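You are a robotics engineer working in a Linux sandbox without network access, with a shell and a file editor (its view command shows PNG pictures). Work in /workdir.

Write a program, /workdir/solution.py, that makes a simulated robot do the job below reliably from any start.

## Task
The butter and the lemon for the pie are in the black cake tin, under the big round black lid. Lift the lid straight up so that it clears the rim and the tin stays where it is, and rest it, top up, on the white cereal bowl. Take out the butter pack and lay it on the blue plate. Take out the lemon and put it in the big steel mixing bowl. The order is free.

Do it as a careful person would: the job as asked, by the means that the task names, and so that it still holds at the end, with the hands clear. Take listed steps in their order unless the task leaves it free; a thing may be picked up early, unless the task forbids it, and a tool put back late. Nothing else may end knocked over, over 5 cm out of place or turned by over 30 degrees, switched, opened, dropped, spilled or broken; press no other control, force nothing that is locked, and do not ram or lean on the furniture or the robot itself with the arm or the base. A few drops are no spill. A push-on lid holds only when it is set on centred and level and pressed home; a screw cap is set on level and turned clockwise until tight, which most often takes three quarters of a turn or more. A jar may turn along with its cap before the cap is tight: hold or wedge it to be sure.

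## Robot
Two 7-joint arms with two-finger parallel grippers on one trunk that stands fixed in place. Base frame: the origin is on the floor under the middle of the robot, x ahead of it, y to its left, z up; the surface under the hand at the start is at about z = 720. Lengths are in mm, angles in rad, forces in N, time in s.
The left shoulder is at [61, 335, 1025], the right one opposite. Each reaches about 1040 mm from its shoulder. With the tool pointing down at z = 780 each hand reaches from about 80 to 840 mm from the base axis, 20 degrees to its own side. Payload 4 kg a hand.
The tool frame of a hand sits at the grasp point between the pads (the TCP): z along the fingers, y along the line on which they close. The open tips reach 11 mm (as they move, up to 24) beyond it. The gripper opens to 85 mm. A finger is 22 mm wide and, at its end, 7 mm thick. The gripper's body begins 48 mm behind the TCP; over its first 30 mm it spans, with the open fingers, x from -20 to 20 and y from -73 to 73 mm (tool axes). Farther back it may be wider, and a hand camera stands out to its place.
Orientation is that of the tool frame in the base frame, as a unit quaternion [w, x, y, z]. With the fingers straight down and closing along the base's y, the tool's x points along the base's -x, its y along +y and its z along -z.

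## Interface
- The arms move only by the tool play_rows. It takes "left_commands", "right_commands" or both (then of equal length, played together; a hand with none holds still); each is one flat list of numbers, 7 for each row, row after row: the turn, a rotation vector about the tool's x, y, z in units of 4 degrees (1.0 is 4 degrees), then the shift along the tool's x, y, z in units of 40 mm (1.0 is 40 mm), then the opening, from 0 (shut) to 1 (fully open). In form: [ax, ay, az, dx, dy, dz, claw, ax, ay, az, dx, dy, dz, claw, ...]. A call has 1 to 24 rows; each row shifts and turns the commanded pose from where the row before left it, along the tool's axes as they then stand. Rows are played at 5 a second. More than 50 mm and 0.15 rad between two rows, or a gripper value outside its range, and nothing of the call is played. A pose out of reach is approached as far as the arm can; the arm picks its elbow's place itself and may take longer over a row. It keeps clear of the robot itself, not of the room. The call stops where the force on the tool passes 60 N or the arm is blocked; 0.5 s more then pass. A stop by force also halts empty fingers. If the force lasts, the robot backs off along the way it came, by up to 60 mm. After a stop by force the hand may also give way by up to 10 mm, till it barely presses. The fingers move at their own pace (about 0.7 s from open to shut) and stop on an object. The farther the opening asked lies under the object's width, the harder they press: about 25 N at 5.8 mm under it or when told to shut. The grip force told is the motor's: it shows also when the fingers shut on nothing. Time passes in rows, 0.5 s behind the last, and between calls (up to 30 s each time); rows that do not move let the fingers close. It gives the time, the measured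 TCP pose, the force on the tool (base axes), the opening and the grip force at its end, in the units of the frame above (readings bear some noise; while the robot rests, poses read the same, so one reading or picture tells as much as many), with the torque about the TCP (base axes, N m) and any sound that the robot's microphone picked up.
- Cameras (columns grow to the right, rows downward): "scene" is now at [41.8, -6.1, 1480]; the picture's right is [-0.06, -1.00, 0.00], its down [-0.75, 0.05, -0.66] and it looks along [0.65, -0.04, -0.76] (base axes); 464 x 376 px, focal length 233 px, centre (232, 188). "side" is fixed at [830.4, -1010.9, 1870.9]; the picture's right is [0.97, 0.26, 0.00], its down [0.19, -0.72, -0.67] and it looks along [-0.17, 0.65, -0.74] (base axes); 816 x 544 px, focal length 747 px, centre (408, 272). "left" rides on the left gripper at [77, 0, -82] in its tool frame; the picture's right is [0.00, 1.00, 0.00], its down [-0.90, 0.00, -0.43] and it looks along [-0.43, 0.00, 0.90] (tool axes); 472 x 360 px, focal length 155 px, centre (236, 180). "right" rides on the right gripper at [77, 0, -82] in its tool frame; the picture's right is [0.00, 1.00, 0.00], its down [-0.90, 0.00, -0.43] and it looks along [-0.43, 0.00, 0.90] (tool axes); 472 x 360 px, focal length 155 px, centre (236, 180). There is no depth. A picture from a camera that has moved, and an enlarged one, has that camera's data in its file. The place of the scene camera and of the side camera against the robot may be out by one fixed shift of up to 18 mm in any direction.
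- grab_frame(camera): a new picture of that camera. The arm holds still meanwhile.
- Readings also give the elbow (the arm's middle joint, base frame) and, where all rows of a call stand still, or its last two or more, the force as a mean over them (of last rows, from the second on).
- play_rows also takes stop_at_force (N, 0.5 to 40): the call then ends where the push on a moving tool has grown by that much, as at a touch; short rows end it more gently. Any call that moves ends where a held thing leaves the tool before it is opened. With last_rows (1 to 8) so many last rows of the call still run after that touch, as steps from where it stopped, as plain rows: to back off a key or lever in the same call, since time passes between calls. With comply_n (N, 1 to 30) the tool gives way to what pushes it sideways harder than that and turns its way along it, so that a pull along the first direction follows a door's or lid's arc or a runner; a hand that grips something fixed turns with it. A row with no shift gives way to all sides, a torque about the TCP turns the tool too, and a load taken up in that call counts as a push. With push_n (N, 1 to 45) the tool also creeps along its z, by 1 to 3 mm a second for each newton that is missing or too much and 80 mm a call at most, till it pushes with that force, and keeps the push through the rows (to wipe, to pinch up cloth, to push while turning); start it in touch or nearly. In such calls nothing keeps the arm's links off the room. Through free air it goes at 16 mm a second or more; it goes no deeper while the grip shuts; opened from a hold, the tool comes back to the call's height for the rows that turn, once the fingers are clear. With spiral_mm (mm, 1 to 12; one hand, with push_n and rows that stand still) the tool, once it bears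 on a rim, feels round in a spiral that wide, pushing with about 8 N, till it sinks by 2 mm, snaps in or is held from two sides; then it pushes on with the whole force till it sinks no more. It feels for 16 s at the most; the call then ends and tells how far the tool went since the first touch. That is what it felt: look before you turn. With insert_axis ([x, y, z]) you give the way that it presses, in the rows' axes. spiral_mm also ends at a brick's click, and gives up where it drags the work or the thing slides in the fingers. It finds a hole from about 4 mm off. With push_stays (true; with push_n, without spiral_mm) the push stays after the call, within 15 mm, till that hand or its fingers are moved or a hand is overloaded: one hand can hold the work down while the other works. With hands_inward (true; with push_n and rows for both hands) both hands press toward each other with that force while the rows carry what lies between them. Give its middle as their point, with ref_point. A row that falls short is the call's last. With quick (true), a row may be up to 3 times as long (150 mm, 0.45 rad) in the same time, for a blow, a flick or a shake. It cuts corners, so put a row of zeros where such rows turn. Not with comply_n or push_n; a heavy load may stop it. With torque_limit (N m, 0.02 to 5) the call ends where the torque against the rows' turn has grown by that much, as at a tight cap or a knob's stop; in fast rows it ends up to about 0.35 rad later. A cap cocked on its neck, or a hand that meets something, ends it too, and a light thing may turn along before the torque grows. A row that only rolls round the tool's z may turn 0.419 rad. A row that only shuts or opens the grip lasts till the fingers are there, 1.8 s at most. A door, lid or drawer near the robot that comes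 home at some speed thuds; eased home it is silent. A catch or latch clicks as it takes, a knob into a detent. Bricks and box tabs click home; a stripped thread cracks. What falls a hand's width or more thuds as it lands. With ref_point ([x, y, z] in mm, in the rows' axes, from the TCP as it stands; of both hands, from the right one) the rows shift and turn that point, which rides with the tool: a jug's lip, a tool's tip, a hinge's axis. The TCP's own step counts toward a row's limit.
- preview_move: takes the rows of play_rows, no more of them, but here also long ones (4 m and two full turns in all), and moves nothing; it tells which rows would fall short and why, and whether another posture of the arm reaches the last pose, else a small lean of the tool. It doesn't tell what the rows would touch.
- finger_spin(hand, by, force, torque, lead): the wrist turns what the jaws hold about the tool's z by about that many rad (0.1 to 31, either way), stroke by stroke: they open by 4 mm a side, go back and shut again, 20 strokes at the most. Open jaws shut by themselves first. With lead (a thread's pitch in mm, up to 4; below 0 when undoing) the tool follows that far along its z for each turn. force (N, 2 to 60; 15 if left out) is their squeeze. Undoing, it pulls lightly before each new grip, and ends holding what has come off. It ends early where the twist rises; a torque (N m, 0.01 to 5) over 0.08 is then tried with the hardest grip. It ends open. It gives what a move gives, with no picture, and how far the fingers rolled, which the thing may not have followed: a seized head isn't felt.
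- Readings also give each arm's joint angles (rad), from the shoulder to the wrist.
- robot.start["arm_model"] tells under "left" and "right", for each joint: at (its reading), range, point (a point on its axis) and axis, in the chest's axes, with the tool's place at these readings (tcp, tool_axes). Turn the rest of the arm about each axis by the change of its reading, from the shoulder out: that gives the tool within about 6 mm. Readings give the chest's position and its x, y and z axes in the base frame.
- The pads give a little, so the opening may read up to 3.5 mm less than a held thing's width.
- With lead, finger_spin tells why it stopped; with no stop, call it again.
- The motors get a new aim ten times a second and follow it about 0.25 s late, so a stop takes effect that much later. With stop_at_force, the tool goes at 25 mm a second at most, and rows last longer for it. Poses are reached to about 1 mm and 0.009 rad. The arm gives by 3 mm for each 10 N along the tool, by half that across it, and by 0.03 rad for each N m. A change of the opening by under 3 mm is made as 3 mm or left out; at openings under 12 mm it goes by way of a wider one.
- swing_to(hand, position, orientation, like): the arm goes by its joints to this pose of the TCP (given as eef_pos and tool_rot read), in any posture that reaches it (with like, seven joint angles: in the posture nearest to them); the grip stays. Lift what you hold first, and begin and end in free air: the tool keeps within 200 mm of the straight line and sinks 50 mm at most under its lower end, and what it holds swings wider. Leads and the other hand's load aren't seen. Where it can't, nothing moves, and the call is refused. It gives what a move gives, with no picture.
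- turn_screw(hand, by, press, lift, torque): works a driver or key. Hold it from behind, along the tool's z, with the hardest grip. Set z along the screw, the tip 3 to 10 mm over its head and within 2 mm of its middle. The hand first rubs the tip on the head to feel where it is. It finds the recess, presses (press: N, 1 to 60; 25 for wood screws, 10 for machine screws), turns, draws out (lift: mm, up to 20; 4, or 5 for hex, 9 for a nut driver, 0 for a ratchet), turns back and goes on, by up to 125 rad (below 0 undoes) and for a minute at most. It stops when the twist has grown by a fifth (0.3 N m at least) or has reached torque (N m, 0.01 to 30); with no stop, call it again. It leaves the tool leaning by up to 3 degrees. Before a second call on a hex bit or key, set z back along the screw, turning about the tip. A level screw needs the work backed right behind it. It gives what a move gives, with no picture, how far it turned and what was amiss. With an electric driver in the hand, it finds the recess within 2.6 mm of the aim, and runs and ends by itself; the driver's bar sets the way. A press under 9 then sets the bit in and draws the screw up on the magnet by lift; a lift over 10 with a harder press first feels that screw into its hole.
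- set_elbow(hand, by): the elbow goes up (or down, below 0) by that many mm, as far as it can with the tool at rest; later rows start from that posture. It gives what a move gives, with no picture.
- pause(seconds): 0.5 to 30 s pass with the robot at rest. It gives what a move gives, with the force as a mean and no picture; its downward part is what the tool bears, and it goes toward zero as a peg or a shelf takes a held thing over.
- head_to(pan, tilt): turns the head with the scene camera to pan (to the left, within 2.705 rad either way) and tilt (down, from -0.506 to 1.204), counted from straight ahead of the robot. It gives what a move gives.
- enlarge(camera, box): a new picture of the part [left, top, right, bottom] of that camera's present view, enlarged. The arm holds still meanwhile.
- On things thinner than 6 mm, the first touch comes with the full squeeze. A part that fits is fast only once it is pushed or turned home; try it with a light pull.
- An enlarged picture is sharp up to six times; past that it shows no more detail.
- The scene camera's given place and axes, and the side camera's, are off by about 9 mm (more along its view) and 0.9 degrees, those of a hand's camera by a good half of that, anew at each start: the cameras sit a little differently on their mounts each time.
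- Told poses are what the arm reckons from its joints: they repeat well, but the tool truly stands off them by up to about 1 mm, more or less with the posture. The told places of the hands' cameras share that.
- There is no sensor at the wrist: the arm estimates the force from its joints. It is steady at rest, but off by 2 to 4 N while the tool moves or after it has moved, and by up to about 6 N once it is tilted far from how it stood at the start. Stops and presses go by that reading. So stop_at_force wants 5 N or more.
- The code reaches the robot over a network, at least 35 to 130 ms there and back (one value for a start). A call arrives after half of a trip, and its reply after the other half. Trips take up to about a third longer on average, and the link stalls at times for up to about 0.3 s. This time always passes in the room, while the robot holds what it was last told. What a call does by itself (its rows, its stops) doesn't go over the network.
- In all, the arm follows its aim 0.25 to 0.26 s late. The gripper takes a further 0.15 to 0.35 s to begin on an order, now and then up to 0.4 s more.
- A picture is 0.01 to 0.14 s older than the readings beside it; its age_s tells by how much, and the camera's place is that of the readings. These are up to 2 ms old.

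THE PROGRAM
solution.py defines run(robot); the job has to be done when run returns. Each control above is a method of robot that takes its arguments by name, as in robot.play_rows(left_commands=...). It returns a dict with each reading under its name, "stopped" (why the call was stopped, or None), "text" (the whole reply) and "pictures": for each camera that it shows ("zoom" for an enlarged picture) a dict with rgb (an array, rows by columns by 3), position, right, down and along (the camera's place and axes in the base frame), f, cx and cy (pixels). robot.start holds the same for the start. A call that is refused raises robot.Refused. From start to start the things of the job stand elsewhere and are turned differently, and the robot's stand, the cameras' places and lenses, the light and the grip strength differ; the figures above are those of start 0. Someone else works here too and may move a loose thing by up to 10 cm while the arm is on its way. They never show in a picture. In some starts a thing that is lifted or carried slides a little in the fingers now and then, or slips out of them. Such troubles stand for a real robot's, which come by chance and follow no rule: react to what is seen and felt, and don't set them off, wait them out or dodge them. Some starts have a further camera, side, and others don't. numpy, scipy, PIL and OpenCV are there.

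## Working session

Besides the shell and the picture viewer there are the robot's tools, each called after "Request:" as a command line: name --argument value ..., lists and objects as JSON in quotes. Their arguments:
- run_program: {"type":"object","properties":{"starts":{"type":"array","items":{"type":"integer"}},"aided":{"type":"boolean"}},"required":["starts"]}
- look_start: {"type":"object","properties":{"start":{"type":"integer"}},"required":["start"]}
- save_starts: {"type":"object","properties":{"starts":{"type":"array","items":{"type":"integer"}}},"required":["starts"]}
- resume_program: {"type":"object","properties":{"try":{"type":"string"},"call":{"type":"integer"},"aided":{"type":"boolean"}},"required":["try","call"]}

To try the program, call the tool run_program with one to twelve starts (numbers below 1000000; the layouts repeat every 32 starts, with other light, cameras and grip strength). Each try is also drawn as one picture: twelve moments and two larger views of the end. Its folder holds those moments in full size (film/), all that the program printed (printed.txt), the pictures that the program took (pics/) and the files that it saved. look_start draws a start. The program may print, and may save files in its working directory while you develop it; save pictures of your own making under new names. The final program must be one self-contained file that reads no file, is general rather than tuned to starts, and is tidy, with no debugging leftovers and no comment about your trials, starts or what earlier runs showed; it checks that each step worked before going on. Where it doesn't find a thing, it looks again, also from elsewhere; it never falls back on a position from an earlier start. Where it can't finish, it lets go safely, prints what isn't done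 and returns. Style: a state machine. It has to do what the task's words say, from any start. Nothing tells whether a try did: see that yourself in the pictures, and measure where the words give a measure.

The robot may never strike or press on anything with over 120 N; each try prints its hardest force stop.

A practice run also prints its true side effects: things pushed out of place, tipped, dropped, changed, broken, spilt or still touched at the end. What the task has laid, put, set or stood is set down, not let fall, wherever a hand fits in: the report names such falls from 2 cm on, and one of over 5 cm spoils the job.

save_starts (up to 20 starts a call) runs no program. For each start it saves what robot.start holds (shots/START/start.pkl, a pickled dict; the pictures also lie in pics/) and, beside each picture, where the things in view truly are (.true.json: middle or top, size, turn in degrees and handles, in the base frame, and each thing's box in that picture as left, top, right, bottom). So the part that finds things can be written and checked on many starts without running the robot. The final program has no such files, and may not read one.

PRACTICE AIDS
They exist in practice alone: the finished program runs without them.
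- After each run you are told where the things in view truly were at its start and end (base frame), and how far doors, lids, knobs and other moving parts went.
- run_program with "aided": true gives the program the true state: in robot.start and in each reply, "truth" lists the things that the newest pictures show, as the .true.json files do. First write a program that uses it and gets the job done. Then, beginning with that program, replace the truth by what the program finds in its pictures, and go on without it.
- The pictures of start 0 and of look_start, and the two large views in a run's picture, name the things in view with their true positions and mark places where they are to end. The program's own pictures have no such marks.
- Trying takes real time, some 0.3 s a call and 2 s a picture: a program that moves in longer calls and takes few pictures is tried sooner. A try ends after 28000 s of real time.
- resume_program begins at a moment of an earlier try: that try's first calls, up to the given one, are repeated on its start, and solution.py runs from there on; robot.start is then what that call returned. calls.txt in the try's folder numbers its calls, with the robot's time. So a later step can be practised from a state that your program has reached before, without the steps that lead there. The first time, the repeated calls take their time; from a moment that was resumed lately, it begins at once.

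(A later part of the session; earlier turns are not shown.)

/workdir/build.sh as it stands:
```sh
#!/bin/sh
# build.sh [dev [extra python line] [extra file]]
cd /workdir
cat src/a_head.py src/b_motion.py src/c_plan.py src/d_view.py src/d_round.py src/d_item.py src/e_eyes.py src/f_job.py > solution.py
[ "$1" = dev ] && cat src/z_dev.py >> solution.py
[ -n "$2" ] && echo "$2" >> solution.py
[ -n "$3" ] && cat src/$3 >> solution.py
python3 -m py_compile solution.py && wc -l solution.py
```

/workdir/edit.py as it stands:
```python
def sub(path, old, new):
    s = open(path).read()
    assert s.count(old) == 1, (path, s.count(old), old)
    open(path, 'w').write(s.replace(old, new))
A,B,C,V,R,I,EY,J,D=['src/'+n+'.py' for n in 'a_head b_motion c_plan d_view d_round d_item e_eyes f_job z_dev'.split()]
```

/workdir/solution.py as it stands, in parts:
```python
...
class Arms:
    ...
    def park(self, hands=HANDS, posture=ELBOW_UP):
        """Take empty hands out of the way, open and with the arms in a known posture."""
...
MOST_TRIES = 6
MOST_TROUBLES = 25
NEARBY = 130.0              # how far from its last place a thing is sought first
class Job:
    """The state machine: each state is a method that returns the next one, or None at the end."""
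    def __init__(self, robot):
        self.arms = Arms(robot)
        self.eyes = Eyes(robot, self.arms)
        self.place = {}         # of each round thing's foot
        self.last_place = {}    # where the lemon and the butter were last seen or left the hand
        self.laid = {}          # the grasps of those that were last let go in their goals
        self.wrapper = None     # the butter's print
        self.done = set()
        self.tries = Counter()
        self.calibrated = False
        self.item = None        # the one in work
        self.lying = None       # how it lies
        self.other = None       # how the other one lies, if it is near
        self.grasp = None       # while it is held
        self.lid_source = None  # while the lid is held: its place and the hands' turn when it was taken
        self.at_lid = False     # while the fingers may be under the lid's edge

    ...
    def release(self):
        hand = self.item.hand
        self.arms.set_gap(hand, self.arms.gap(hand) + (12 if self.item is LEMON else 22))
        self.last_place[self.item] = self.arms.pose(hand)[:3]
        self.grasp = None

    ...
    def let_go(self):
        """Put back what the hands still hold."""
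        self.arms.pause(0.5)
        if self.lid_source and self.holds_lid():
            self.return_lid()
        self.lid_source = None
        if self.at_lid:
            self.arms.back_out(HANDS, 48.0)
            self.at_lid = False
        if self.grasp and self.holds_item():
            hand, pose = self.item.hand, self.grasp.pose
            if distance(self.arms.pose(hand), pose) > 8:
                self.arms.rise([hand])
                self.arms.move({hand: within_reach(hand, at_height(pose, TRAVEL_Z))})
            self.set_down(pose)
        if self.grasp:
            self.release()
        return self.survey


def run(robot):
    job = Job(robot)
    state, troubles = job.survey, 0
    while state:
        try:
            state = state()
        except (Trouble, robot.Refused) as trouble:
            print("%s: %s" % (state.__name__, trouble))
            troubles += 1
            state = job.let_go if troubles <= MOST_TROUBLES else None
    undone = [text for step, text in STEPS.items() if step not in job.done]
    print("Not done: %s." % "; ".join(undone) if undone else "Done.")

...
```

Request:
resume_program --try "058_start107" --call 195 --aided true

```text
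start 107: the program ran to its end; ended at 403 s after 62 calls; force stops 0; side effects: none; picture: runs/059_start107/film.png
truly, at the start (base frame, mm): pail lid middle [450.0, 100.0, 811.0], turned -90.0 degrees; cereal bowl middle [428.0, -129.0, 754.0], turned 142.0 degrees; side plate middle [710.0, 150.0, 730.0], turned -90.0 degrees; steel mixing bowl middle [806.0, -142.0, 782.0], turned -30.0 degrees; cake tin middle [450.0, 100.0, 757.0], turned -90.0 degrees
truly, at the end (base frame, mm): pail lid middle [431.0, -131.0, 804.0], turned -27.0 degrees; cereal bowl middle [428.0, -129.0, 754.0], turned 143.0 degrees; butter pack middle [713.0, 148.0, 746.0], turned -20.0 degrees; side plate middle [710.0, 150.0, 730.0], turned -90.0 degrees; lemon middle [819.0, -142.0, 752.0]; steel mixing bowl middle [806.0, -142.0, 782.0], turned -30.0 degrees; cake tin middle [451.0, 110.0, 757.0], turned -88.0 degrees
Done.
```

```bash
cd /workdir && cut -c1-220 runs/059_start107/dev.txt | grep -v "^feasible\|-> feasible\|joints\|find scene" | head -40
```

```text
survey t=314
shows_in_goal t=317
   -> shows_in_goal True
seek_item t=317
   TRUE  {'name': 'butter pack', 'centre': [448.0, 155.0, 744.0], 'size': [100.0, 62.0, 40.0], 'yaw': 3.0, 'tilt': 0, 'foot_top_z': [724.0, 764.0]}
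   find left cake tin ([449.4, 103.7, 720.0], 0.0, 0.82)
   item left lemon None
   item left butter ([446.3, 157.2, 744.0], 4, [0.0, 0.0, 1.0], 62.0)
take_item t=326
   grasp (100.0, 62.0, 40.0) ([446.3, 157.2, 772.7], [364.0, 0.0, 0.0], 71.0, False, [-0.0, -0.0, 28.7])
   TRUE  {'name': 'butter pack', 'centre': [448.0, 155.0, 744.0], 'size': [100.0, 62.0, 40.0], 'yaw': 3.0, 'tilt': 0, 'foot_top_z': [724.0, 764.0]}
   find left cake tin ([449.9, 103.8, 720.0], 0.0, 0.71)
   item left butter ([448.0, 155.9, 744.0], 3, [0.0, 0.0, 1.0], 62.0)
   print left 0.86 ([446.7, 156.4, 744.8], 4, [-0.01, 0.08, 1.0], 62.0)
   grasp (100.0, 62.0, 40.0) ([448.0, 155.9, 772.7], [363.3, 0.0, 0.0], 71.0, False, [0.0, 0.0, 28.7])
   follow True {} [('left', [448.7, 145.7, 873.1], [0.1, -0.1, -0.2], [0.8, 0.9, 0.2], 71.3, 0.0)] None
   follow True {'stop_at_force': 12} [('left', [448.8, 145.7, 817.5], [0.2, -0.1, -0.2], [1.0, 1.0, -0.1], 71.3, 0.1)] None
   follow True {'stop_at_force': 12} [('left', [448.1, 156.3, 773.4], [0.1, 0.4, 0.7], [1.7, -0.1, 1.4], 71.3, 0.1)] None
   follow True {} [('left', [447.9, 156.0, 773.5], [-0.2, -0.3, 0.1], [0.5, 0.8, 1.8], 60.3, 11.6)] None
shift_item t=339
   follow True {} [('left', [448.1, 156.5, 777.9], [0.1, 0.6, -0.8], [0.2, 1.1, -1.7], 60.3, 12.0)] None
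   follow True {'stop_at_force': 12} [('left', [450.2, 104.1, 779.3], [0.3, 0.3, 0.6], [0.7, 1.3, -2.9], 60.3, 12.3)] None
   follow False {'stop_at_force': 6} [('left', [450.0, 103.0, 773.4], [0.1, -0.8, 3.7], [1.7, -0.2, -1.7], 60.3, 12.1)] stopped in row 5 (left hand): the force on the tool changed by as much as was asked; the commanded p
   follow True {} [('left', [450.1, 103.0, 773.6], [0.1, 0.0, 0.2], [1.8, -0.5, 0.7], 82.5, 0.0)] None
   TRUE  {'name': 'butter pack', 'centre': [449.0, 103.0, 744.0], 'size': [100.0, 62.0, 40.0], 'yaw': 3.0, 'tilt': 0, 'foot_top_z': [724.0, 764.0]}
   find left cake tin ([449.5, 109.4, 720.0], 0.0, 0.83)
   item left lemon None
   item left butter ([446.5, 103.6, 744.0], 3, [0.0, 0.0, 1.0], 62.0)
   print left 0.94 ([447.1, 105.4, 743.8], 4, [0.0, 0.01, 1.0], 62.0)
take_item t=350
   grasp (100.0, 62.0, 40.0) ([443.8, 103.5, 751.3], [362.8, 20.0, 1.0], 84.0, True, [-0.0, -0.0, 7.7])
   TRUE  {'name': 'butter pack', 'centre': [449.0, 103.0, 744.0], 'size': [100.0, 62.0, 40.0], 'yaw': 3.0, 'tilt': 0, 'foot_top_z': [724.0, 764.0]}
   find left cake tin ([449.8, 109.7, 720.0], 0.0, 0.71)
   item left butter ([444.9, 103.3, 744.0], 3, [0.0, 0.0, 1.0], 62.0)
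   print left 0.34 None
   TRUE  {'name': 'butter pack', 'centre': [449.0, 103.0, 744.0], 'size': [100.0, 62.0, 40.0], 'yaw': 3.0, 'tilt': 0, 'foot_top_z': [724.0, 764.0]}
   find left cake tin ([449.6, 109.4, 720.0], 0.0, 0.84)
   item left lemon None
   item left butter ([445.9, 103.0, 744.0], 3, [0.0, 0.0, 1.0], 62.0)
   print left 0.95 ([447.3, 104.8, 743.1], 4, [-0.0, 0.03, 1.0], 62.0)
```

```bash
cd /workdir && python3 - <<'E'
from edit import *
sub(J,'''        if self.grasp:
            self.release()
        return self.survey


def run(robot):
    job = Job(robot)
    state, troubles = job.survey, 0
    while state:
        try:
            state = state()
        except (Trouble, robot.Refused) as trouble:
            print("%s: %s" % (state.__name__, trouble))
            troubles += 1
            state = job.let_go if troubles <= MOST_TROUBLES else None
''','''        if self.grasp:
            self.release()
        self.arms.park()
        return self.survey if self.troubles < MOST_TROUBLES else None


def run(robot):
    job = Job(robot)
    state = job.survey
    while state:
        try:
            state = state()
        except (Trouble, robot.Refused, ValueError) as trouble:      # the last if a fit breaks down
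            print("%s: %s" % (state.__name__, trouble))
            job.troubles += 1
            state = job.let_go if job.troubles < 2 * MOST_TROUBLES else None
''')
sub(J,'''        self.tries = Counter()
''','''        self.tries = Counter()
        self.troubles = 0
''')
sub(J,'MOST_TROUBLES = 25','MOST_TROUBLES = 20')
sub(J,'"""Put back what the hands still hold."""','"""Put back what the hands still hold, and take them out of the way."""')
E
./build.sh; awk 'length>120{print FILENAME": "FNR": "length}' solution.py
python3 - <<'E'
import ast,re,collections
s=open('/workdir/solution.py').read(); t=ast.parse(s)
defs=set()
for n in ast.walk(t):
    if isinstance(n,(ast.FunctionDef,ast.ClassDef)): defs.add(n.name)
    elif isinstance(n,ast.Name) and isinstance(n.ctx,ast.Store): defs.add(n.id)
    elif isinstance(n,ast.Attribute) and isinstance(n.ctx,ast.Store): defs.add(n.attr)
    elif isinstance(n,ast.alias): defs.add(n.asname or n.name)
    elif isinstance(n,ast.arg): defs.add(n.arg)
c=collections.Counter(re.findall(r'\w+',s))
print([d for d in defs if c[d]<2])
for f in ast.walk(t):
    if isinstance(f,ast.FunctionDef):
        st={n.id for n in ast.walk(f) if isinstance(n,ast.Name) and isinstance(n.ctx,ast.Store)}|{a.arg for a in f.args.args}
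        ld={n.id for n in ast.walk(f) if isinstance(n,ast.Name) and isinstance(n.ctx,ast.Load)}
        u=st-ld-{'_','self'}
        if u: print(f.name,u)
E
grep -n "open(\|pickle\|truth\|aided\|start [0-9]" solution.py
```

```text
1508 solution.py
[]
```

Request:
run_program --starts '[337,338,341,342,345,348,349,350,320,325,326,327]'

```text
start 337: the program ran to its end; ended at 250 s after 162 calls; force stops 0; side effects: none; picture: runs/060_start337/film.png
truly, at the start (base frame, mm): pail lid middle [500.0, 100.0, 811.0], turned -90.0 degrees; cereal bowl middle [474.0, -219.0, 754.0], turned -33.0 degrees; side plate middle [745.0, 225.0, 730.0], turned -79.0 degrees; steel mixing bowl middle [906.0, -212.0, 782.0], turned -82.0 degrees; cake tin middle [500.0, 100.0, 757.0], turned -90.0 degrees
truly, at the end (base frame, mm): pail lid middle [472.0, -219.0, 804.0], turned -90.0 degrees; cereal bowl middle [474.0, -219.0, 754.0], turned -33.0 degrees; butter pack middle [747.0, 225.0, 746.0], turned -10.0 degrees; side plate middle [745.0, 225.0, 730.0], turned -79.0 degrees; lemon middle [920.0, -210.0, 752.0]; steel mixing bowl middle [906.0, -212.0, 782.0], turned -82.0 degrees
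Done.

start 338: the program ran to its end; ended at 263 s after 162 calls; force stops 0; side effects: none; picture: runs/060_start338/film.png
truly, at the start (base frame, mm): pail lid middle [350.0, 150.0, 811.0], turned -90.0 degrees; cereal bowl middle [325.0, -214.0, 754.0], turned -7.0 degrees; side plate middle [610.0, 200.0, 730.0], turned -90.0 degrees; steel mixing bowl middle [885.0, -144.0, 782.0], turned 106.0 degrees; cake tin middle [350.0, 150.0, 757.0], turned -90.0 degrees
truly, at the end (base frame, mm): pail lid middle [323.0, -216.0, 804.0], turned -90.0 degrees; cereal bowl middle [325.0, -214.0, 754.0], turned -7.0 degrees; butter pack middle [612.0, 198.0, 746.0], turned -10.0 degrees; side plate middle [610.0, 200.0, 730.0], turned -90.0 degrees; lemon middle [890.0, -141.0, 752.0]; steel mixing bowl middle [885.0, -144.0, 782.0], turned 106.0 degrees; cake tin middle [350.0, 150.0, 757.0], turned -90.0 degrees
Done.

start 341: the program ran to its end; ended at 262 s after 162 calls; force stops 0; side effects: none; picture: runs/060_start341/film.png
truly, at the start (base frame, mm): pail lid middle [500.0, 100.0, 811.0], turned -90.0 degrees; cereal bowl middle [451.0, -259.0, 754.0], turned -150.0 degrees; side plate middle [760.0, 150.0, 730.0], turned -90.0 degrees; steel mixing bowl middle [893.0, -127.0, 782.0], turned -16.0 degrees; cake tin middle [500.0, 100.0, 757.0], turned -90.0 degrees
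truly, at the end (base frame, mm): pail lid middle [450.0, -261.0, 804.0], turned -89.0 degrees; cereal bowl middle [451.0, -259.0, 754.0], turned -150.0 degrees; butter pack middle [766.0, 148.0, 746.0], turned -10.0 degrees; side plate middle [760.0, 150.0, 730.0], turned -90.0 degrees; lemon middle [919.0, -121.0, 752.0]; steel mixing bowl middle [893.0, -127.0, 782.0], turned -16.0 degrees
Done.

start 342: the program ran to its end; ended at 253 s after 161 calls; force stops 0; side effects: none; picture: runs/060_start342/film.png
truly, at the start (base frame, mm): pail lid middle [550.0, 100.0, 811.0], turned -90.0 degrees; cereal bowl middle [562.0, -275.0, 754.0], turned 114.0 degrees; side plate middle [791.0, 245.0, 730.0], turned 94.0 degrees; steel mixing bowl middle [981.0, -192.0, 782.0], turned -150.0 degrees; cake tin middle [550.0, 100.0, 757.0], turned -90.0 degrees
truly, at the end (base frame, mm): pail lid middle [560.0, -275.0, 804.0], turned -90.0 degrees; cereal bowl middle [562.0, -275.0, 754.0], turned 114.0 degrees; butter pack middle [794.0, 244.0, 746.0], turned -10.0 degrees; side plate middle [791.0, 245.0, 730.0], turned 94.0 degrees; lemon middle [1026.0, -190.0, 756.0]; steel mixing bowl middle [981.0, -192.0, 782.0], turned -150.0 degrees
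Done.

start 345: the program ran to its end; ended at 288 s after 184 calls; force stops 0; side effects: none; picture: runs/060_start345/film.png
truly, at the start (base frame, mm): pail lid middle [450.0, 50.0, 811.0], turned -90.0 degrees; cereal bowl middle [607.0, -342.0, 754.0], turned 9.0 degrees; side plate middle [687.0, 134.0, 730.0], turned 11.0 degrees; steel mixing bowl middle [897.0, -218.0, 782.0], turned 20.0 degrees; cake tin middle [450.0, 50.0, 757.0], turned -90.0 degrees
truly, at the end (base frame, mm): pail lid middle [604.0, -346.0, 804.0], turned -89.0 degrees; cereal bowl middle [607.0, -342.0, 754.0], turned 9.0 degrees; butter pack middle [689.0, 130.0, 746.0], turned -20.0 degrees; side plate middle [687.0, 134.0, 730.0], turned 11.0 degrees; lemon middle [906.0, -217.0, 752.0]; steel mixing bowl middle [897.0, -218.0, 782.0], turned 20.0 degrees
put_item: a hand did not get to its place: stopped in row 8 (left hand): the held thing left the tool; the commanded pose is now the measured one
Done.

start 348: the program ran to its end; ended at 277 s after 165 calls; force stops 0; side effects: none; picture: runs/060_start348/film.png
truly, at the start (base frame, mm): pail lid middle [500.0, 50.0, 811.0], turned -90.0 degrees; cereal bowl middle [666.0, -232.0, 754.0], turned 92.0 degrees; side plate middle [734.0, 151.0, 730.0], turned 83.0 degrees; steel mixing bowl middle [976.0, -229.0, 782.0], turned 153.0 degrees; cake tin middle [500.0, 50.0, 757.0], turned -90.0 degrees
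truly, at the end (base frame, mm): pail lid middle [662.0, -233.0, 804.0], turned -90.0 degrees; cereal bowl middle [666.0, -232.0, 754.0], turned 92.0 degrees; butter pack middle [735.0, 151.0, 746.0], turned -10.0 degrees; side plate middle [734.0, 151.0, 730.0], turned 83.0 degrees; lemon middle [1022.0, -228.0, 756.0]; steel mixing bowl middle [976.0, -229.0, 782.0], turned 153.0 degrees
Done.

start 349: the program ran to its end; ended at 261 s after 159 calls; force stops 0; side effects: none; picture: runs/060_start349/film.png
truly, at the start (base frame, mm): pail lid middle [450.0, 150.0, 811.0], turned -90.0 degrees; cereal bowl middle [403.0, -222.0, 754.0], turned 80.0 degrees; side plate middle [716.0, 234.0, 730.0], turned 178.0 degrees; steel mixing bowl middle [764.0, -185.0, 782.0], turned -170.0 degrees; cake tin middle [450.0, 150.0, 757.0], turned -90.0 degrees
truly, at the end (base frame, mm): pail lid middle [405.0, -223.0, 804.0], turned -90.0 degrees; cereal bowl middle [403.0, -222.0, 754.0], turned 80.0 degrees; butter pack middle [716.0, 233.0, 746.0], turned -10.0 degrees; side plate middle [716.0, 234.0, 730.0], turned 178.0 degrees; lemon middle [774.0, -186.0, 752.0]; steel mixing bowl middle [764.0, -185.0, 782.0], turned -170.0 degrees; cake tin middle [450.0, 150.0, 757.0], turned -90.0 degrees
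Done.

start 350: the program ran to its end; ended at 252 s after 163 calls; force stops 0; side effects: none; picture: runs/060_start350/film.png
truly, at the start (base frame, mm): pail lid middle [500.0, 150.0, 811.0], turned -90.0 degrees; cereal bowl middle [521.0, -196.0, 754.0], turned 134.0 degrees; side plate middle [728.0, 262.0, 730.0], turned 98.0 degrees; steel mixing bowl middle [886.0, -163.0, 782.0], turned -11.0 degrees; cake tin middle [500.0, 150.0, 757.0], turned -90.0 degrees
truly, at the end (base frame, mm): pail lid middle [519.0, -196.0, 804.0], turned -91.0 degrees; cereal bowl middle [521.0, -196.0, 754.0], turned 135.0 degrees; butter pack middle [729.0, 262.0, 746.0], turned -10.0 degrees; side plate middle [728.0, 262.0, 730.0], turned 98.0 degrees; lemon middle [890.0, -164.0, 752.0]; steel mixing bowl middle [886.0, -163.0, 782.0], turned -11.0 degrees; cake tin middle [500.0, 150.0, 757.0], turned -90.0 degrees
Done.

start 320: the program ran to its end; ended at 257 s after 160 calls; force stops 0; side effects: none; picture: runs/060_start320/film.png
truly, at the start (base frame, mm): pail lid middle [500.0, 50.0, 811.0], turned -90.0 degrees; cereal bowl middle [432.0, -266.0, 754.0], turned 70.0 degrees; side plate middle [740.0, 142.0, 730.0], turned 175.0 degrees; steel mixing bowl middle [884.0, -215.0, 782.0], turned -134.0 degrees; cake tin middle [500.0, 50.0, 757.0], turned -90.0 degrees
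truly, at the end (base frame, mm): pail lid middle [432.0, -267.0, 804.0], turned -90.0 degrees; cereal bowl middle [432.0, -266.0, 754.0], turned 71.0 degrees; butter pack middle [739.0, 139.0, 746.0], turned -20.0 degrees; side plate middle [740.0, 142.0, 730.0], turned 175.0 degrees; lemon middle [884.0, -218.0, 752.0]; steel mixing bowl middle [884.0, -215.0, 782.0], turned -134.0 degrees
Done.

start 325: the program ran to its end; ended at 242 s after 160 calls; force stops 0; side effects: none; picture: runs/060_start325/film.png
truly, at the start (base frame, mm): pail lid middle [350.0, 150.0, 811.0], turned -90.0 degrees; cereal bowl middle [465.0, -139.0, 754.0], turned 0.0 degrees; side plate middle [610.0, 200.0, 730.0], turned -90.0 degrees; steel mixing bowl middle [838.0, -94.0, 782.0], turned -142.0 degrees; cake tin middle [350.0, 150.0, 757.0], turned -90.0 degrees
truly, at the end (base frame, mm): pail lid middle [465.0, -142.0, 804.0], turned -91.0 degrees; cereal bowl middle [465.0, -139.0, 754.0], turned 0.0 degrees; butter pack middle [613.0, 200.0, 746.0], turned -9.0 degrees; side plate middle [610.0, 200.0, 730.0], turned -90.0 degrees; lemon middle [846.0, -101.0, 752.0]; steel mixing bowl middle [838.0, -94.0, 782.0], turned -142.0 degrees; cake tin middle [350.0, 150.0, 757.0], turned -90.0 degrees
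Done.

start 326: the program ran to its end; ended at 249 s after 160 calls; force stops 0; side effects: none; picture: runs/060_start326/film.png
truly, at the start (base frame, mm): pail lid middle [500.0, 100.0, 811.0], turned -90.0 degrees; cereal bowl middle [493.0, -261.0, 754.0], turned -84.0 degrees; side plate middle [739.0, 250.0, 730.0], turned 81.0 degrees; steel mixing bowl middle [961.0, -191.0, 782.0], turned 118.0 degrees; cake tin middle [500.0, 100.0, 757.0], turned -90.0 degrees
truly, at the end (base frame, mm): pail lid middle [493.0, -263.0, 804.0], turned -89.0 degrees; cereal bowl middle [493.0, -261.0, 754.0], turned -84.0 degrees; butter pack middle [739.0, 250.0, 746.0], turned -10.0 degrees; side plate middle [739.0, 250.0, 730.0], turned 81.0 degrees; lemon middle [1007.0, -187.0, 756.0]; steel mixing bowl middle [961.0, -191.0, 782.0], turned 118.0 degrees
Done.

start 327: the program ran to its end; ended at 261 s after 164 calls; force stops 0; side effects: none; picture: runs/060_start327/film.png
truly, at the start (base frame, mm): pail lid middle [500.0, 50.0, 811.0], turned -90.0 degrees; cereal bowl middle [567.0, -342.0, 754.0], turned -80.0 degrees; side plate middle [676.0, 295.0, 730.0], turned -107.0 degrees; steel mixing bowl middle [872.0, -217.0, 782.0], turned 4.0 degrees; cake tin middle [500.0, 50.0, 757.0], turned -90.0 degrees
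truly, at the end (base frame, mm): pail lid middle [567.0, -345.0, 804.0], turned -90.0 degrees; cereal bowl middle [567.0, -342.0, 754.0], turned -79.0 degrees; butter pack middle [678.0, 294.0, 746.0], turned 0.0 degrees; side plate middle [676.0, 295.0, 730.0], turned -107.0 degrees; lemon middle [868.0, -219.0, 752.0]; steel mixing bowl middle [872.0, -217.0, 782.0], turned 4.0 degrees
Done.
```

View /workdir/runs/060_start345/film.png

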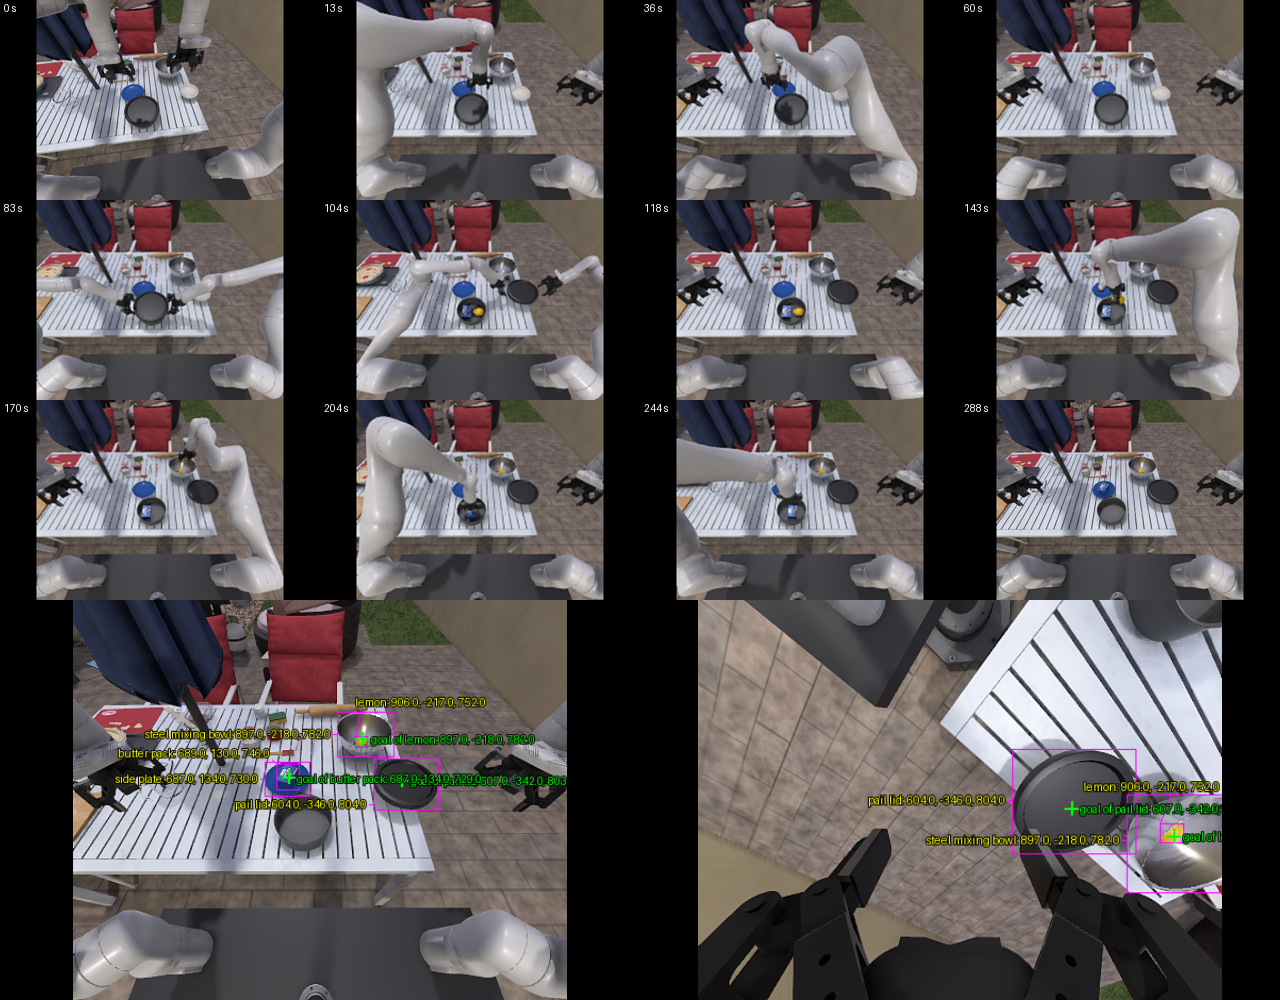

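```bash
cd /workdir && cp solution.py v/solution_060.py && cat > ends.py <<'E'
# ends.py run-prefix : the end views of the tries, side by side
import sys,glob
from PIL import Image, ImageDraw
fs=sorted(glob.glob('runs/%s_*/film.png'%sys.argv[1])); W,H=496,400; cols=4
m=Image.new('RGB',(W*cols,H*-(-len(fs)//cols)))
for i,f in enumerate(fs):
    g=sorted(glob.glob(f[:-4]+'/*.png'))[-1]; im=Image.open(g).convert('RGB')
    im=im.resize((W,int(im.height*W/im.width)),Image.LANCZOS); ImageDraw.Draw(im).text((4,4),f.split('/')[1],fill='yellow'); m.paste(im,(W*(i%cols),H*(i//cols)))
m.save('v/m.png')
E
python3 ends.py 060
```

```text
(no output)
```

View /workdir/v/m.png

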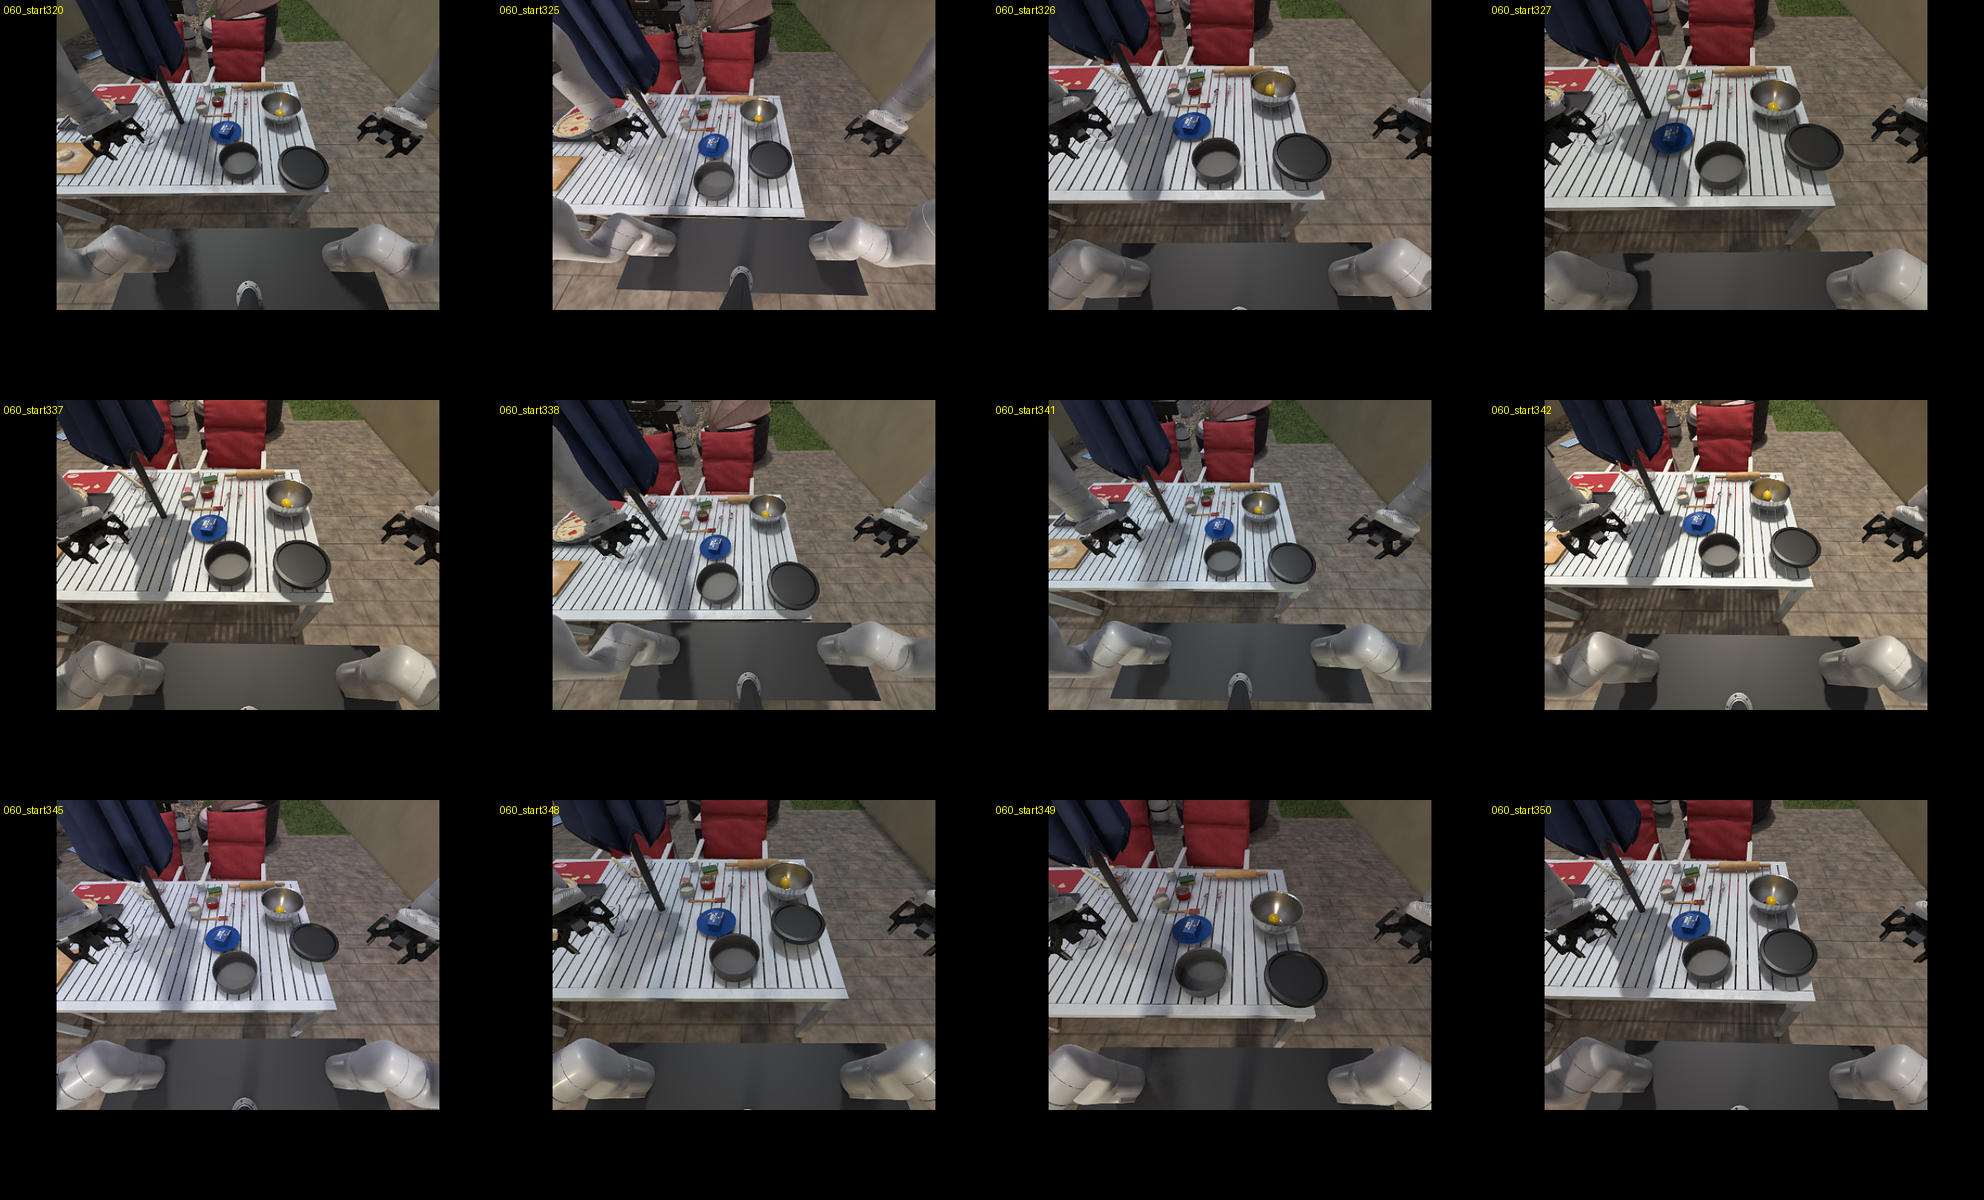

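Request:
run_program --starts '[323,329,330,331,333,335,340,343,344,346,351,324]'

```text
start 323: the program ran to its end; ended at 250 s after 162 calls; force stops 0; side effects: none; picture: runs/061_start323/film.png
truly, at the start (base frame, mm): pail lid middle [350.0, 150.0, 811.0], turned -90.0 degrees; cereal bowl middle [286.0, -202.0, 754.0], turned -164.0 degrees; side plate middle [598.0, 295.0, 730.0], turned 18.0 degrees; steel mixing bowl middle [860.0, -116.0, 782.0], turned -162.0 degrees; cake tin middle [350.0, 150.0, 757.0], turned -90.0 degrees
truly, at the end (base frame, mm): pail lid middle [287.0, -202.0, 804.0], turned -90.0 degrees; cereal bowl middle [286.0, -202.0, 754.0], turned -164.0 degrees; butter pack middle [599.0, 295.0, 746.0], turned 0.0 degrees; side plate middle [598.0, 295.0, 730.0], turned 18.0 degrees; lemon middle [861.0, -111.0, 752.0]; steel mixing bowl middle [860.0, -116.0, 782.0], turned -162.0 degrees; cake tin middle [350.0, 150.0, 757.0], turned -90.0 degrees
Done.

start 329: the program ran to its end; ended at 273 s after 174 calls; force stops 0; side effects: none; picture: runs/061_start329/film.png
truly, at the start (base frame, mm): pail lid middle [550.0, 100.0, 811.0], turned -90.0 degrees; cereal bowl middle [574.0, -143.0, 754.0], turned 149.0 degrees; side plate middle [788.0, 245.0, 730.0], turned 4.0 degrees; steel mixing bowl middle [961.0, -129.0, 782.0], turned 21.0 degrees; cake tin middle [550.0, 100.0, 757.0], turned -90.0 degrees
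truly, at the end (base frame, mm): pail lid middle [574.0, -155.0, 804.0], turned -84.0 degrees; cereal bowl middle [574.0, -143.0, 754.0], turned 149.0 degrees; butter pack middle [790.0, 243.0, 746.0], turned -12.0 degrees; side plate middle [788.0, 245.0, 730.0], turned 4.0 degrees; lemon middle [1004.0, -126.0, 755.0]; steel mixing bowl middle [961.0, -129.0, 782.0], turned 21.0 degrees
Done.

start 330: the program ran to its end; ended at 298 s after 185 calls; force stops 0; side effects: none; picture: runs/061_start330/film.png
truly, at the start (base frame, mm): pail lid middle [500.0, 100.0, 811.0], turned -90.0 degrees; cereal bowl middle [728.0, -134.0, 754.0], turned 171.0 degrees; side plate middle [709.0, 380.0, 730.0], turned 31.0 degrees; steel mixing bowl middle [991.0, -135.0, 782.0], turned 101.0 degrees; cake tin middle [500.0, 100.0, 757.0], turned -90.0 degrees
truly, at the end (base frame, mm): pail lid middle [727.0, -136.0, 804.0], turned -90.0 degrees; cereal bowl middle [728.0, -134.0, 754.0], turned 171.0 degrees; butter pack middle [710.0, 381.0, 746.0], turned 0.0 degrees; side plate middle [709.0, 380.0, 730.0], turned 31.0 degrees; lemon middle [1035.0, -133.0, 756.0]; steel mixing bowl middle [989.0, -135.0, 782.0], turned 102.0 degrees
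put_item: a hand did not get to its place: stopped in row 6 (left hand): the held thing left the tool; the commanded pose is now the measured one
Done.

start 331: the program ran to its end; ended at 285 s after 182 calls; force stops 0; side effects: none; picture: runs/061_start331/film.png
truly, at the start (base frame, mm): pail lid middle [450.0, 100.0, 811.0], turned -90.0 degrees; cereal bowl middle [428.0, -129.0, 754.0], turned 142.0 degrees; side plate middle [710.0, 150.0, 730.0], turned -90.0 degrees; steel mixing bowl middle [806.0, -142.0, 782.0], turned -30.0 degrees; cake tin middle [450.0, 100.0, 757.0], turned -90.0 degrees
truly, at the end (base frame, mm): pail lid middle [429.0, -131.0, 804.0], turned -27.0 degrees; cereal bowl middle [428.0, -129.0, 754.0], turned 143.0 degrees; butter pack middle [713.0, 149.0, 746.0], turned -21.0 degrees; side plate middle [710.0, 150.0, 730.0], turned -90.0 degrees; lemon middle [823.0, -139.0, 752.0]; steel mixing bowl middle [806.0, -142.0, 782.0], turned -30.0 degrees; cake tin middle [450.0, 100.0, 757.0], turned -90.0 degrees
put_item: a hand did not get to its place: stopped in row 8 (left hand): the held thing left the tool; the commanded pose is now the measured one
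Done.

start 333: the program ran to its end; ended at 256 s after 163 calls; force stops 0; side effects: none; picture: runs/061_start333/film.png
truly, at the start (base frame, mm): pail lid middle [500.0, 150.0, 811.0], turned -90.0 degrees; cereal bowl middle [445.0, -198.0, 754.0], turned 50.0 degrees; side plate middle [739.0, 395.0, 730.0], turned -19.0 degrees; steel mixing bowl middle [986.0, -96.0, 782.0], turned -31.0 degrees
truly, at the end (base frame, mm): pail lid middle [445.0, -198.0, 804.0], turned -90.0 degrees; cereal bowl middle [445.0, -198.0, 754.0], turned 50.0 degrees; butter pack middle [742.0, 395.0, 746.0], turned 10.0 degrees; side plate middle [739.0, 395.0, 730.0], turned -19.0 degrees; lemon middle [1032.0, -93.0, 758.0]; steel mixing bowl middle [984.0, -97.0, 782.0], turned -31.0 degrees; cake tin middle [500.0, 150.0, 757.0], turned -90.0 degrees
Done.

start 335: the program ran to its end; ended at 258 s after 162 calls; force stops 0; side effects: none; picture: runs/061_start335/film.png
truly, at the start (base frame, mm): pail lid middle [500.0, 100.0, 811.0], turned -90.0 degrees; cereal bowl middle [447.0, -161.0, 754.0], turned -117.0 degrees; side plate middle [754.0, 209.0, 730.0], turned 4.0 degrees; steel mixing bowl middle [765.0, -200.0, 782.0], turned -109.0 degrees; cake tin middle [500.0, 100.0, 757.0], turned -90.0 degrees
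truly, at the end (base frame, mm): pail lid middle [446.0, -162.0, 804.0], turned -57.0 degrees; cereal bowl middle [447.0, -161.0, 754.0], turned -117.0 degrees; butter pack middle [756.0, 207.0, 746.0], turned -11.0 degrees; side plate middle [754.0, 209.0, 730.0], turned 4.0 degrees; lemon middle [779.0, -202.0, 752.0]; steel mixing bowl middle [765.0, -200.0, 782.0], turned -109.0 degrees
Done.

start 340: the program ran to its end; ended at 253 s after 163 calls; force stops 0; side effects: none; picture: runs/061_start340/film.png
truly, at the start (base frame, mm): pail lid middle [500.0, 100.0, 811.0], turned -90.0 degrees; cereal bowl middle [463.0, -166.0, 754.0], turned 80.0 degrees; side plate middle [749.0, 210.0, 730.0], turned -100.0 degrees; steel mixing bowl middle [988.0, -176.0, 782.0], turned 34.0 degrees; cake tin middle [500.0, 100.0, 757.0], turned -90.0 degrees
truly, at the end (base frame, mm): pail lid middle [461.0, -165.0, 804.0], turned -57.0 degrees; cereal bowl middle [463.0, -166.0, 754.0], turned 80.0 degrees; butter pack middle [752.0, 209.0, 746.0], turned -10.0 degrees; side plate middle [749.0, 210.0, 730.0], turned -100.0 degrees; lemon middle [1031.0, -175.0, 755.0]; steel mixing bowl middle [988.0, -177.0, 782.0], turned 34.0 degrees
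Done.

start 343: the program ran to its end; ended at 258 s after 162 calls; force stops 0; side effects: none; picture: runs/061_start343/film.png
truly, at the start (base frame, mm): pail lid middle [550.0, 100.0, 811.0], turned -90.0 degrees; cereal bowl middle [694.0, -282.0, 754.0], turned -84.0 degrees; side plate middle [798.0, 206.0, 730.0], turned 12.0 degrees; steel mixing bowl middle [997.0, -167.0, 782.0], turned -54.0 degrees; cake tin middle [550.0, 100.0, 757.0], turned -90.0 degrees
truly, at the end (base frame, mm): pail lid middle [694.0, -282.0, 804.0], turned -90.0 degrees; cereal bowl middle [694.0, -282.0, 754.0], turned -84.0 degrees; butter pack middle [796.0, 205.0, 746.0], turned -10.0 degrees; side plate middle [798.0, 206.0, 730.0], turned 12.0 degrees; lemon middle [1041.0, -165.0, 755.0]; steel mixing bowl middle [997.0, -167.0, 782.0], turned -54.0 degrees
Done.

start 344: the program ran to its end; ended at 272 s after 174 calls; force stops 0; side effects: none; picture: runs/061_start344/film.png
truly, at the start (base frame, mm): pail lid middle [450.0, 50.0, 811.0], turned -90.0 degrees; cereal bowl middle [408.0, -176.0, 754.0], turned 56.0 degrees; side plate middle [694.0, 208.0, 730.0], turned -19.0 degrees; steel mixing bowl middle [768.0, -230.0, 782.0], turned 104.0 degrees; cake tin middle [450.0, 50.0, 757.0], turned -90.0 degrees
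truly, at the end (base frame, mm): pail lid middle [406.0, -176.0, 804.0], turned -36.0 degrees; cereal bowl middle [408.0, -176.0, 754.0], turned 56.0 degrees; butter pack middle [695.0, 206.0, 746.0], turned -10.0 degrees; side plate middle [694.0, 208.0, 730.0], turned -19.0 degrees; lemon middle [780.0, -232.0, 752.0]; steel mixing bowl middle [768.0, -230.0, 782.0], turned 104.0 degrees
take_item: a hand did not get to its place: out of reach
Done.

start 346: the program ran to its end; ended at 322 s after 196 calls; force stops 0; side effects: none; picture: runs/061_start346/film.png
truly, at the start (base frame, mm): pail lid middle [500.0, 100.0, 811.0], turned -90.0 degrees; cereal bowl middle [449.0, -171.0, 754.0], turned 111.0 degrees; side plate middle [748.0, 290.0, 730.0], turned 14.0 degrees; steel mixing bowl middle [919.0, -236.0, 782.0], turned -100.0 degrees; cake tin middle [500.0, 100.0, 757.0], turned -90.0 degrees
truly, at the end (base frame, mm): pail lid middle [450.0, -170.0, 804.0], turned -63.0 degrees; cereal bowl middle [449.0, -171.0, 754.0], turned 111.0 degrees; butter pack middle [750.0, 291.0, 746.0], turned 0.0 degrees; side plate middle [748.0, 290.0, 730.0], turned 14.0 degrees; lemon middle [939.0, -234.0, 752.0]; steel mixing bowl middle [919.0, -236.0, 782.0], turned -100.0 degrees
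put_item: a hand did not get to its place: stopped in row 8 (left hand): the held thing left the tool; the commanded pose is now the measured one
Done.

start 351: the program ran to its end; ended at 285 s after 181 calls; force stops 0; side effects: none; picture: runs/061_start351/film.png
truly, at the start (base frame, mm): pail lid middle [550.0, 150.0, 811.0], turned -90.0 degrees; cereal bowl middle [559.0, -99.0, 754.0], turned -65.0 degrees; side plate middle [810.0, 200.0, 730.0], turned -90.0 degrees; steel mixing bowl middle [955.0, -175.0, 782.0], turned -140.0 degrees; cake tin middle [550.0, 150.0, 757.0], turned -90.0 degrees
truly, at the end (base frame, mm): pail lid middle [559.0, -107.0, 804.0], turned -87.0 degrees; cereal bowl middle [559.0, -99.0, 754.0], turned -65.0 degrees; butter pack middle [809.0, 201.0, 746.0], turned -10.0 degrees; side plate middle [810.0, 200.0, 730.0], turned -90.0 degrees; lemon middle [997.0, -167.0, 755.0]; steel mixing bowl middle [955.0, -175.0, 782.0], turned -140.0 degrees
put_item: a hand did not get to its place: stopped in row 8 (left hand): the held thing left the tool; the commanded pose is now the measured one
Done.

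start 324: the program ran to its end; ended at 258 s after 164 calls; force stops 0; side effects: none; picture: runs/061_start324/film.png
truly, at the start (base frame, mm): pail lid middle [500.0, 150.0, 811.0], turned -90.0 degrees; cereal bowl middle [438.0, -210.0, 754.0], turned 115.0 degrees; side plate middle [742.0, 411.0, 730.0], turned -10.0 degrees; steel mixing bowl middle [870.0, -132.0, 782.0], turned -110.0 degrees; cake tin middle [500.0, 150.0, 757.0], turned -90.0 degrees
truly, at the end (base frame, mm): pail lid middle [437.0, -211.0, 804.0], turned -89.0 degrees; cereal bowl middle [438.0, -210.0, 754.0], turned 115.0 degrees; butter pack middle [743.0, 414.0, 746.0], turned 10.0 degrees; side plate middle [742.0, 411.0, 730.0], turned -10.0 degrees; lemon middle [873.0, -135.0, 752.0]; steel mixing bowl middle [870.0, -132.0, 782.0], turned -110.0 degrees; cake tin middle [500.0, 150.0, 757.0], turned -90.0 degrees
Done.
```

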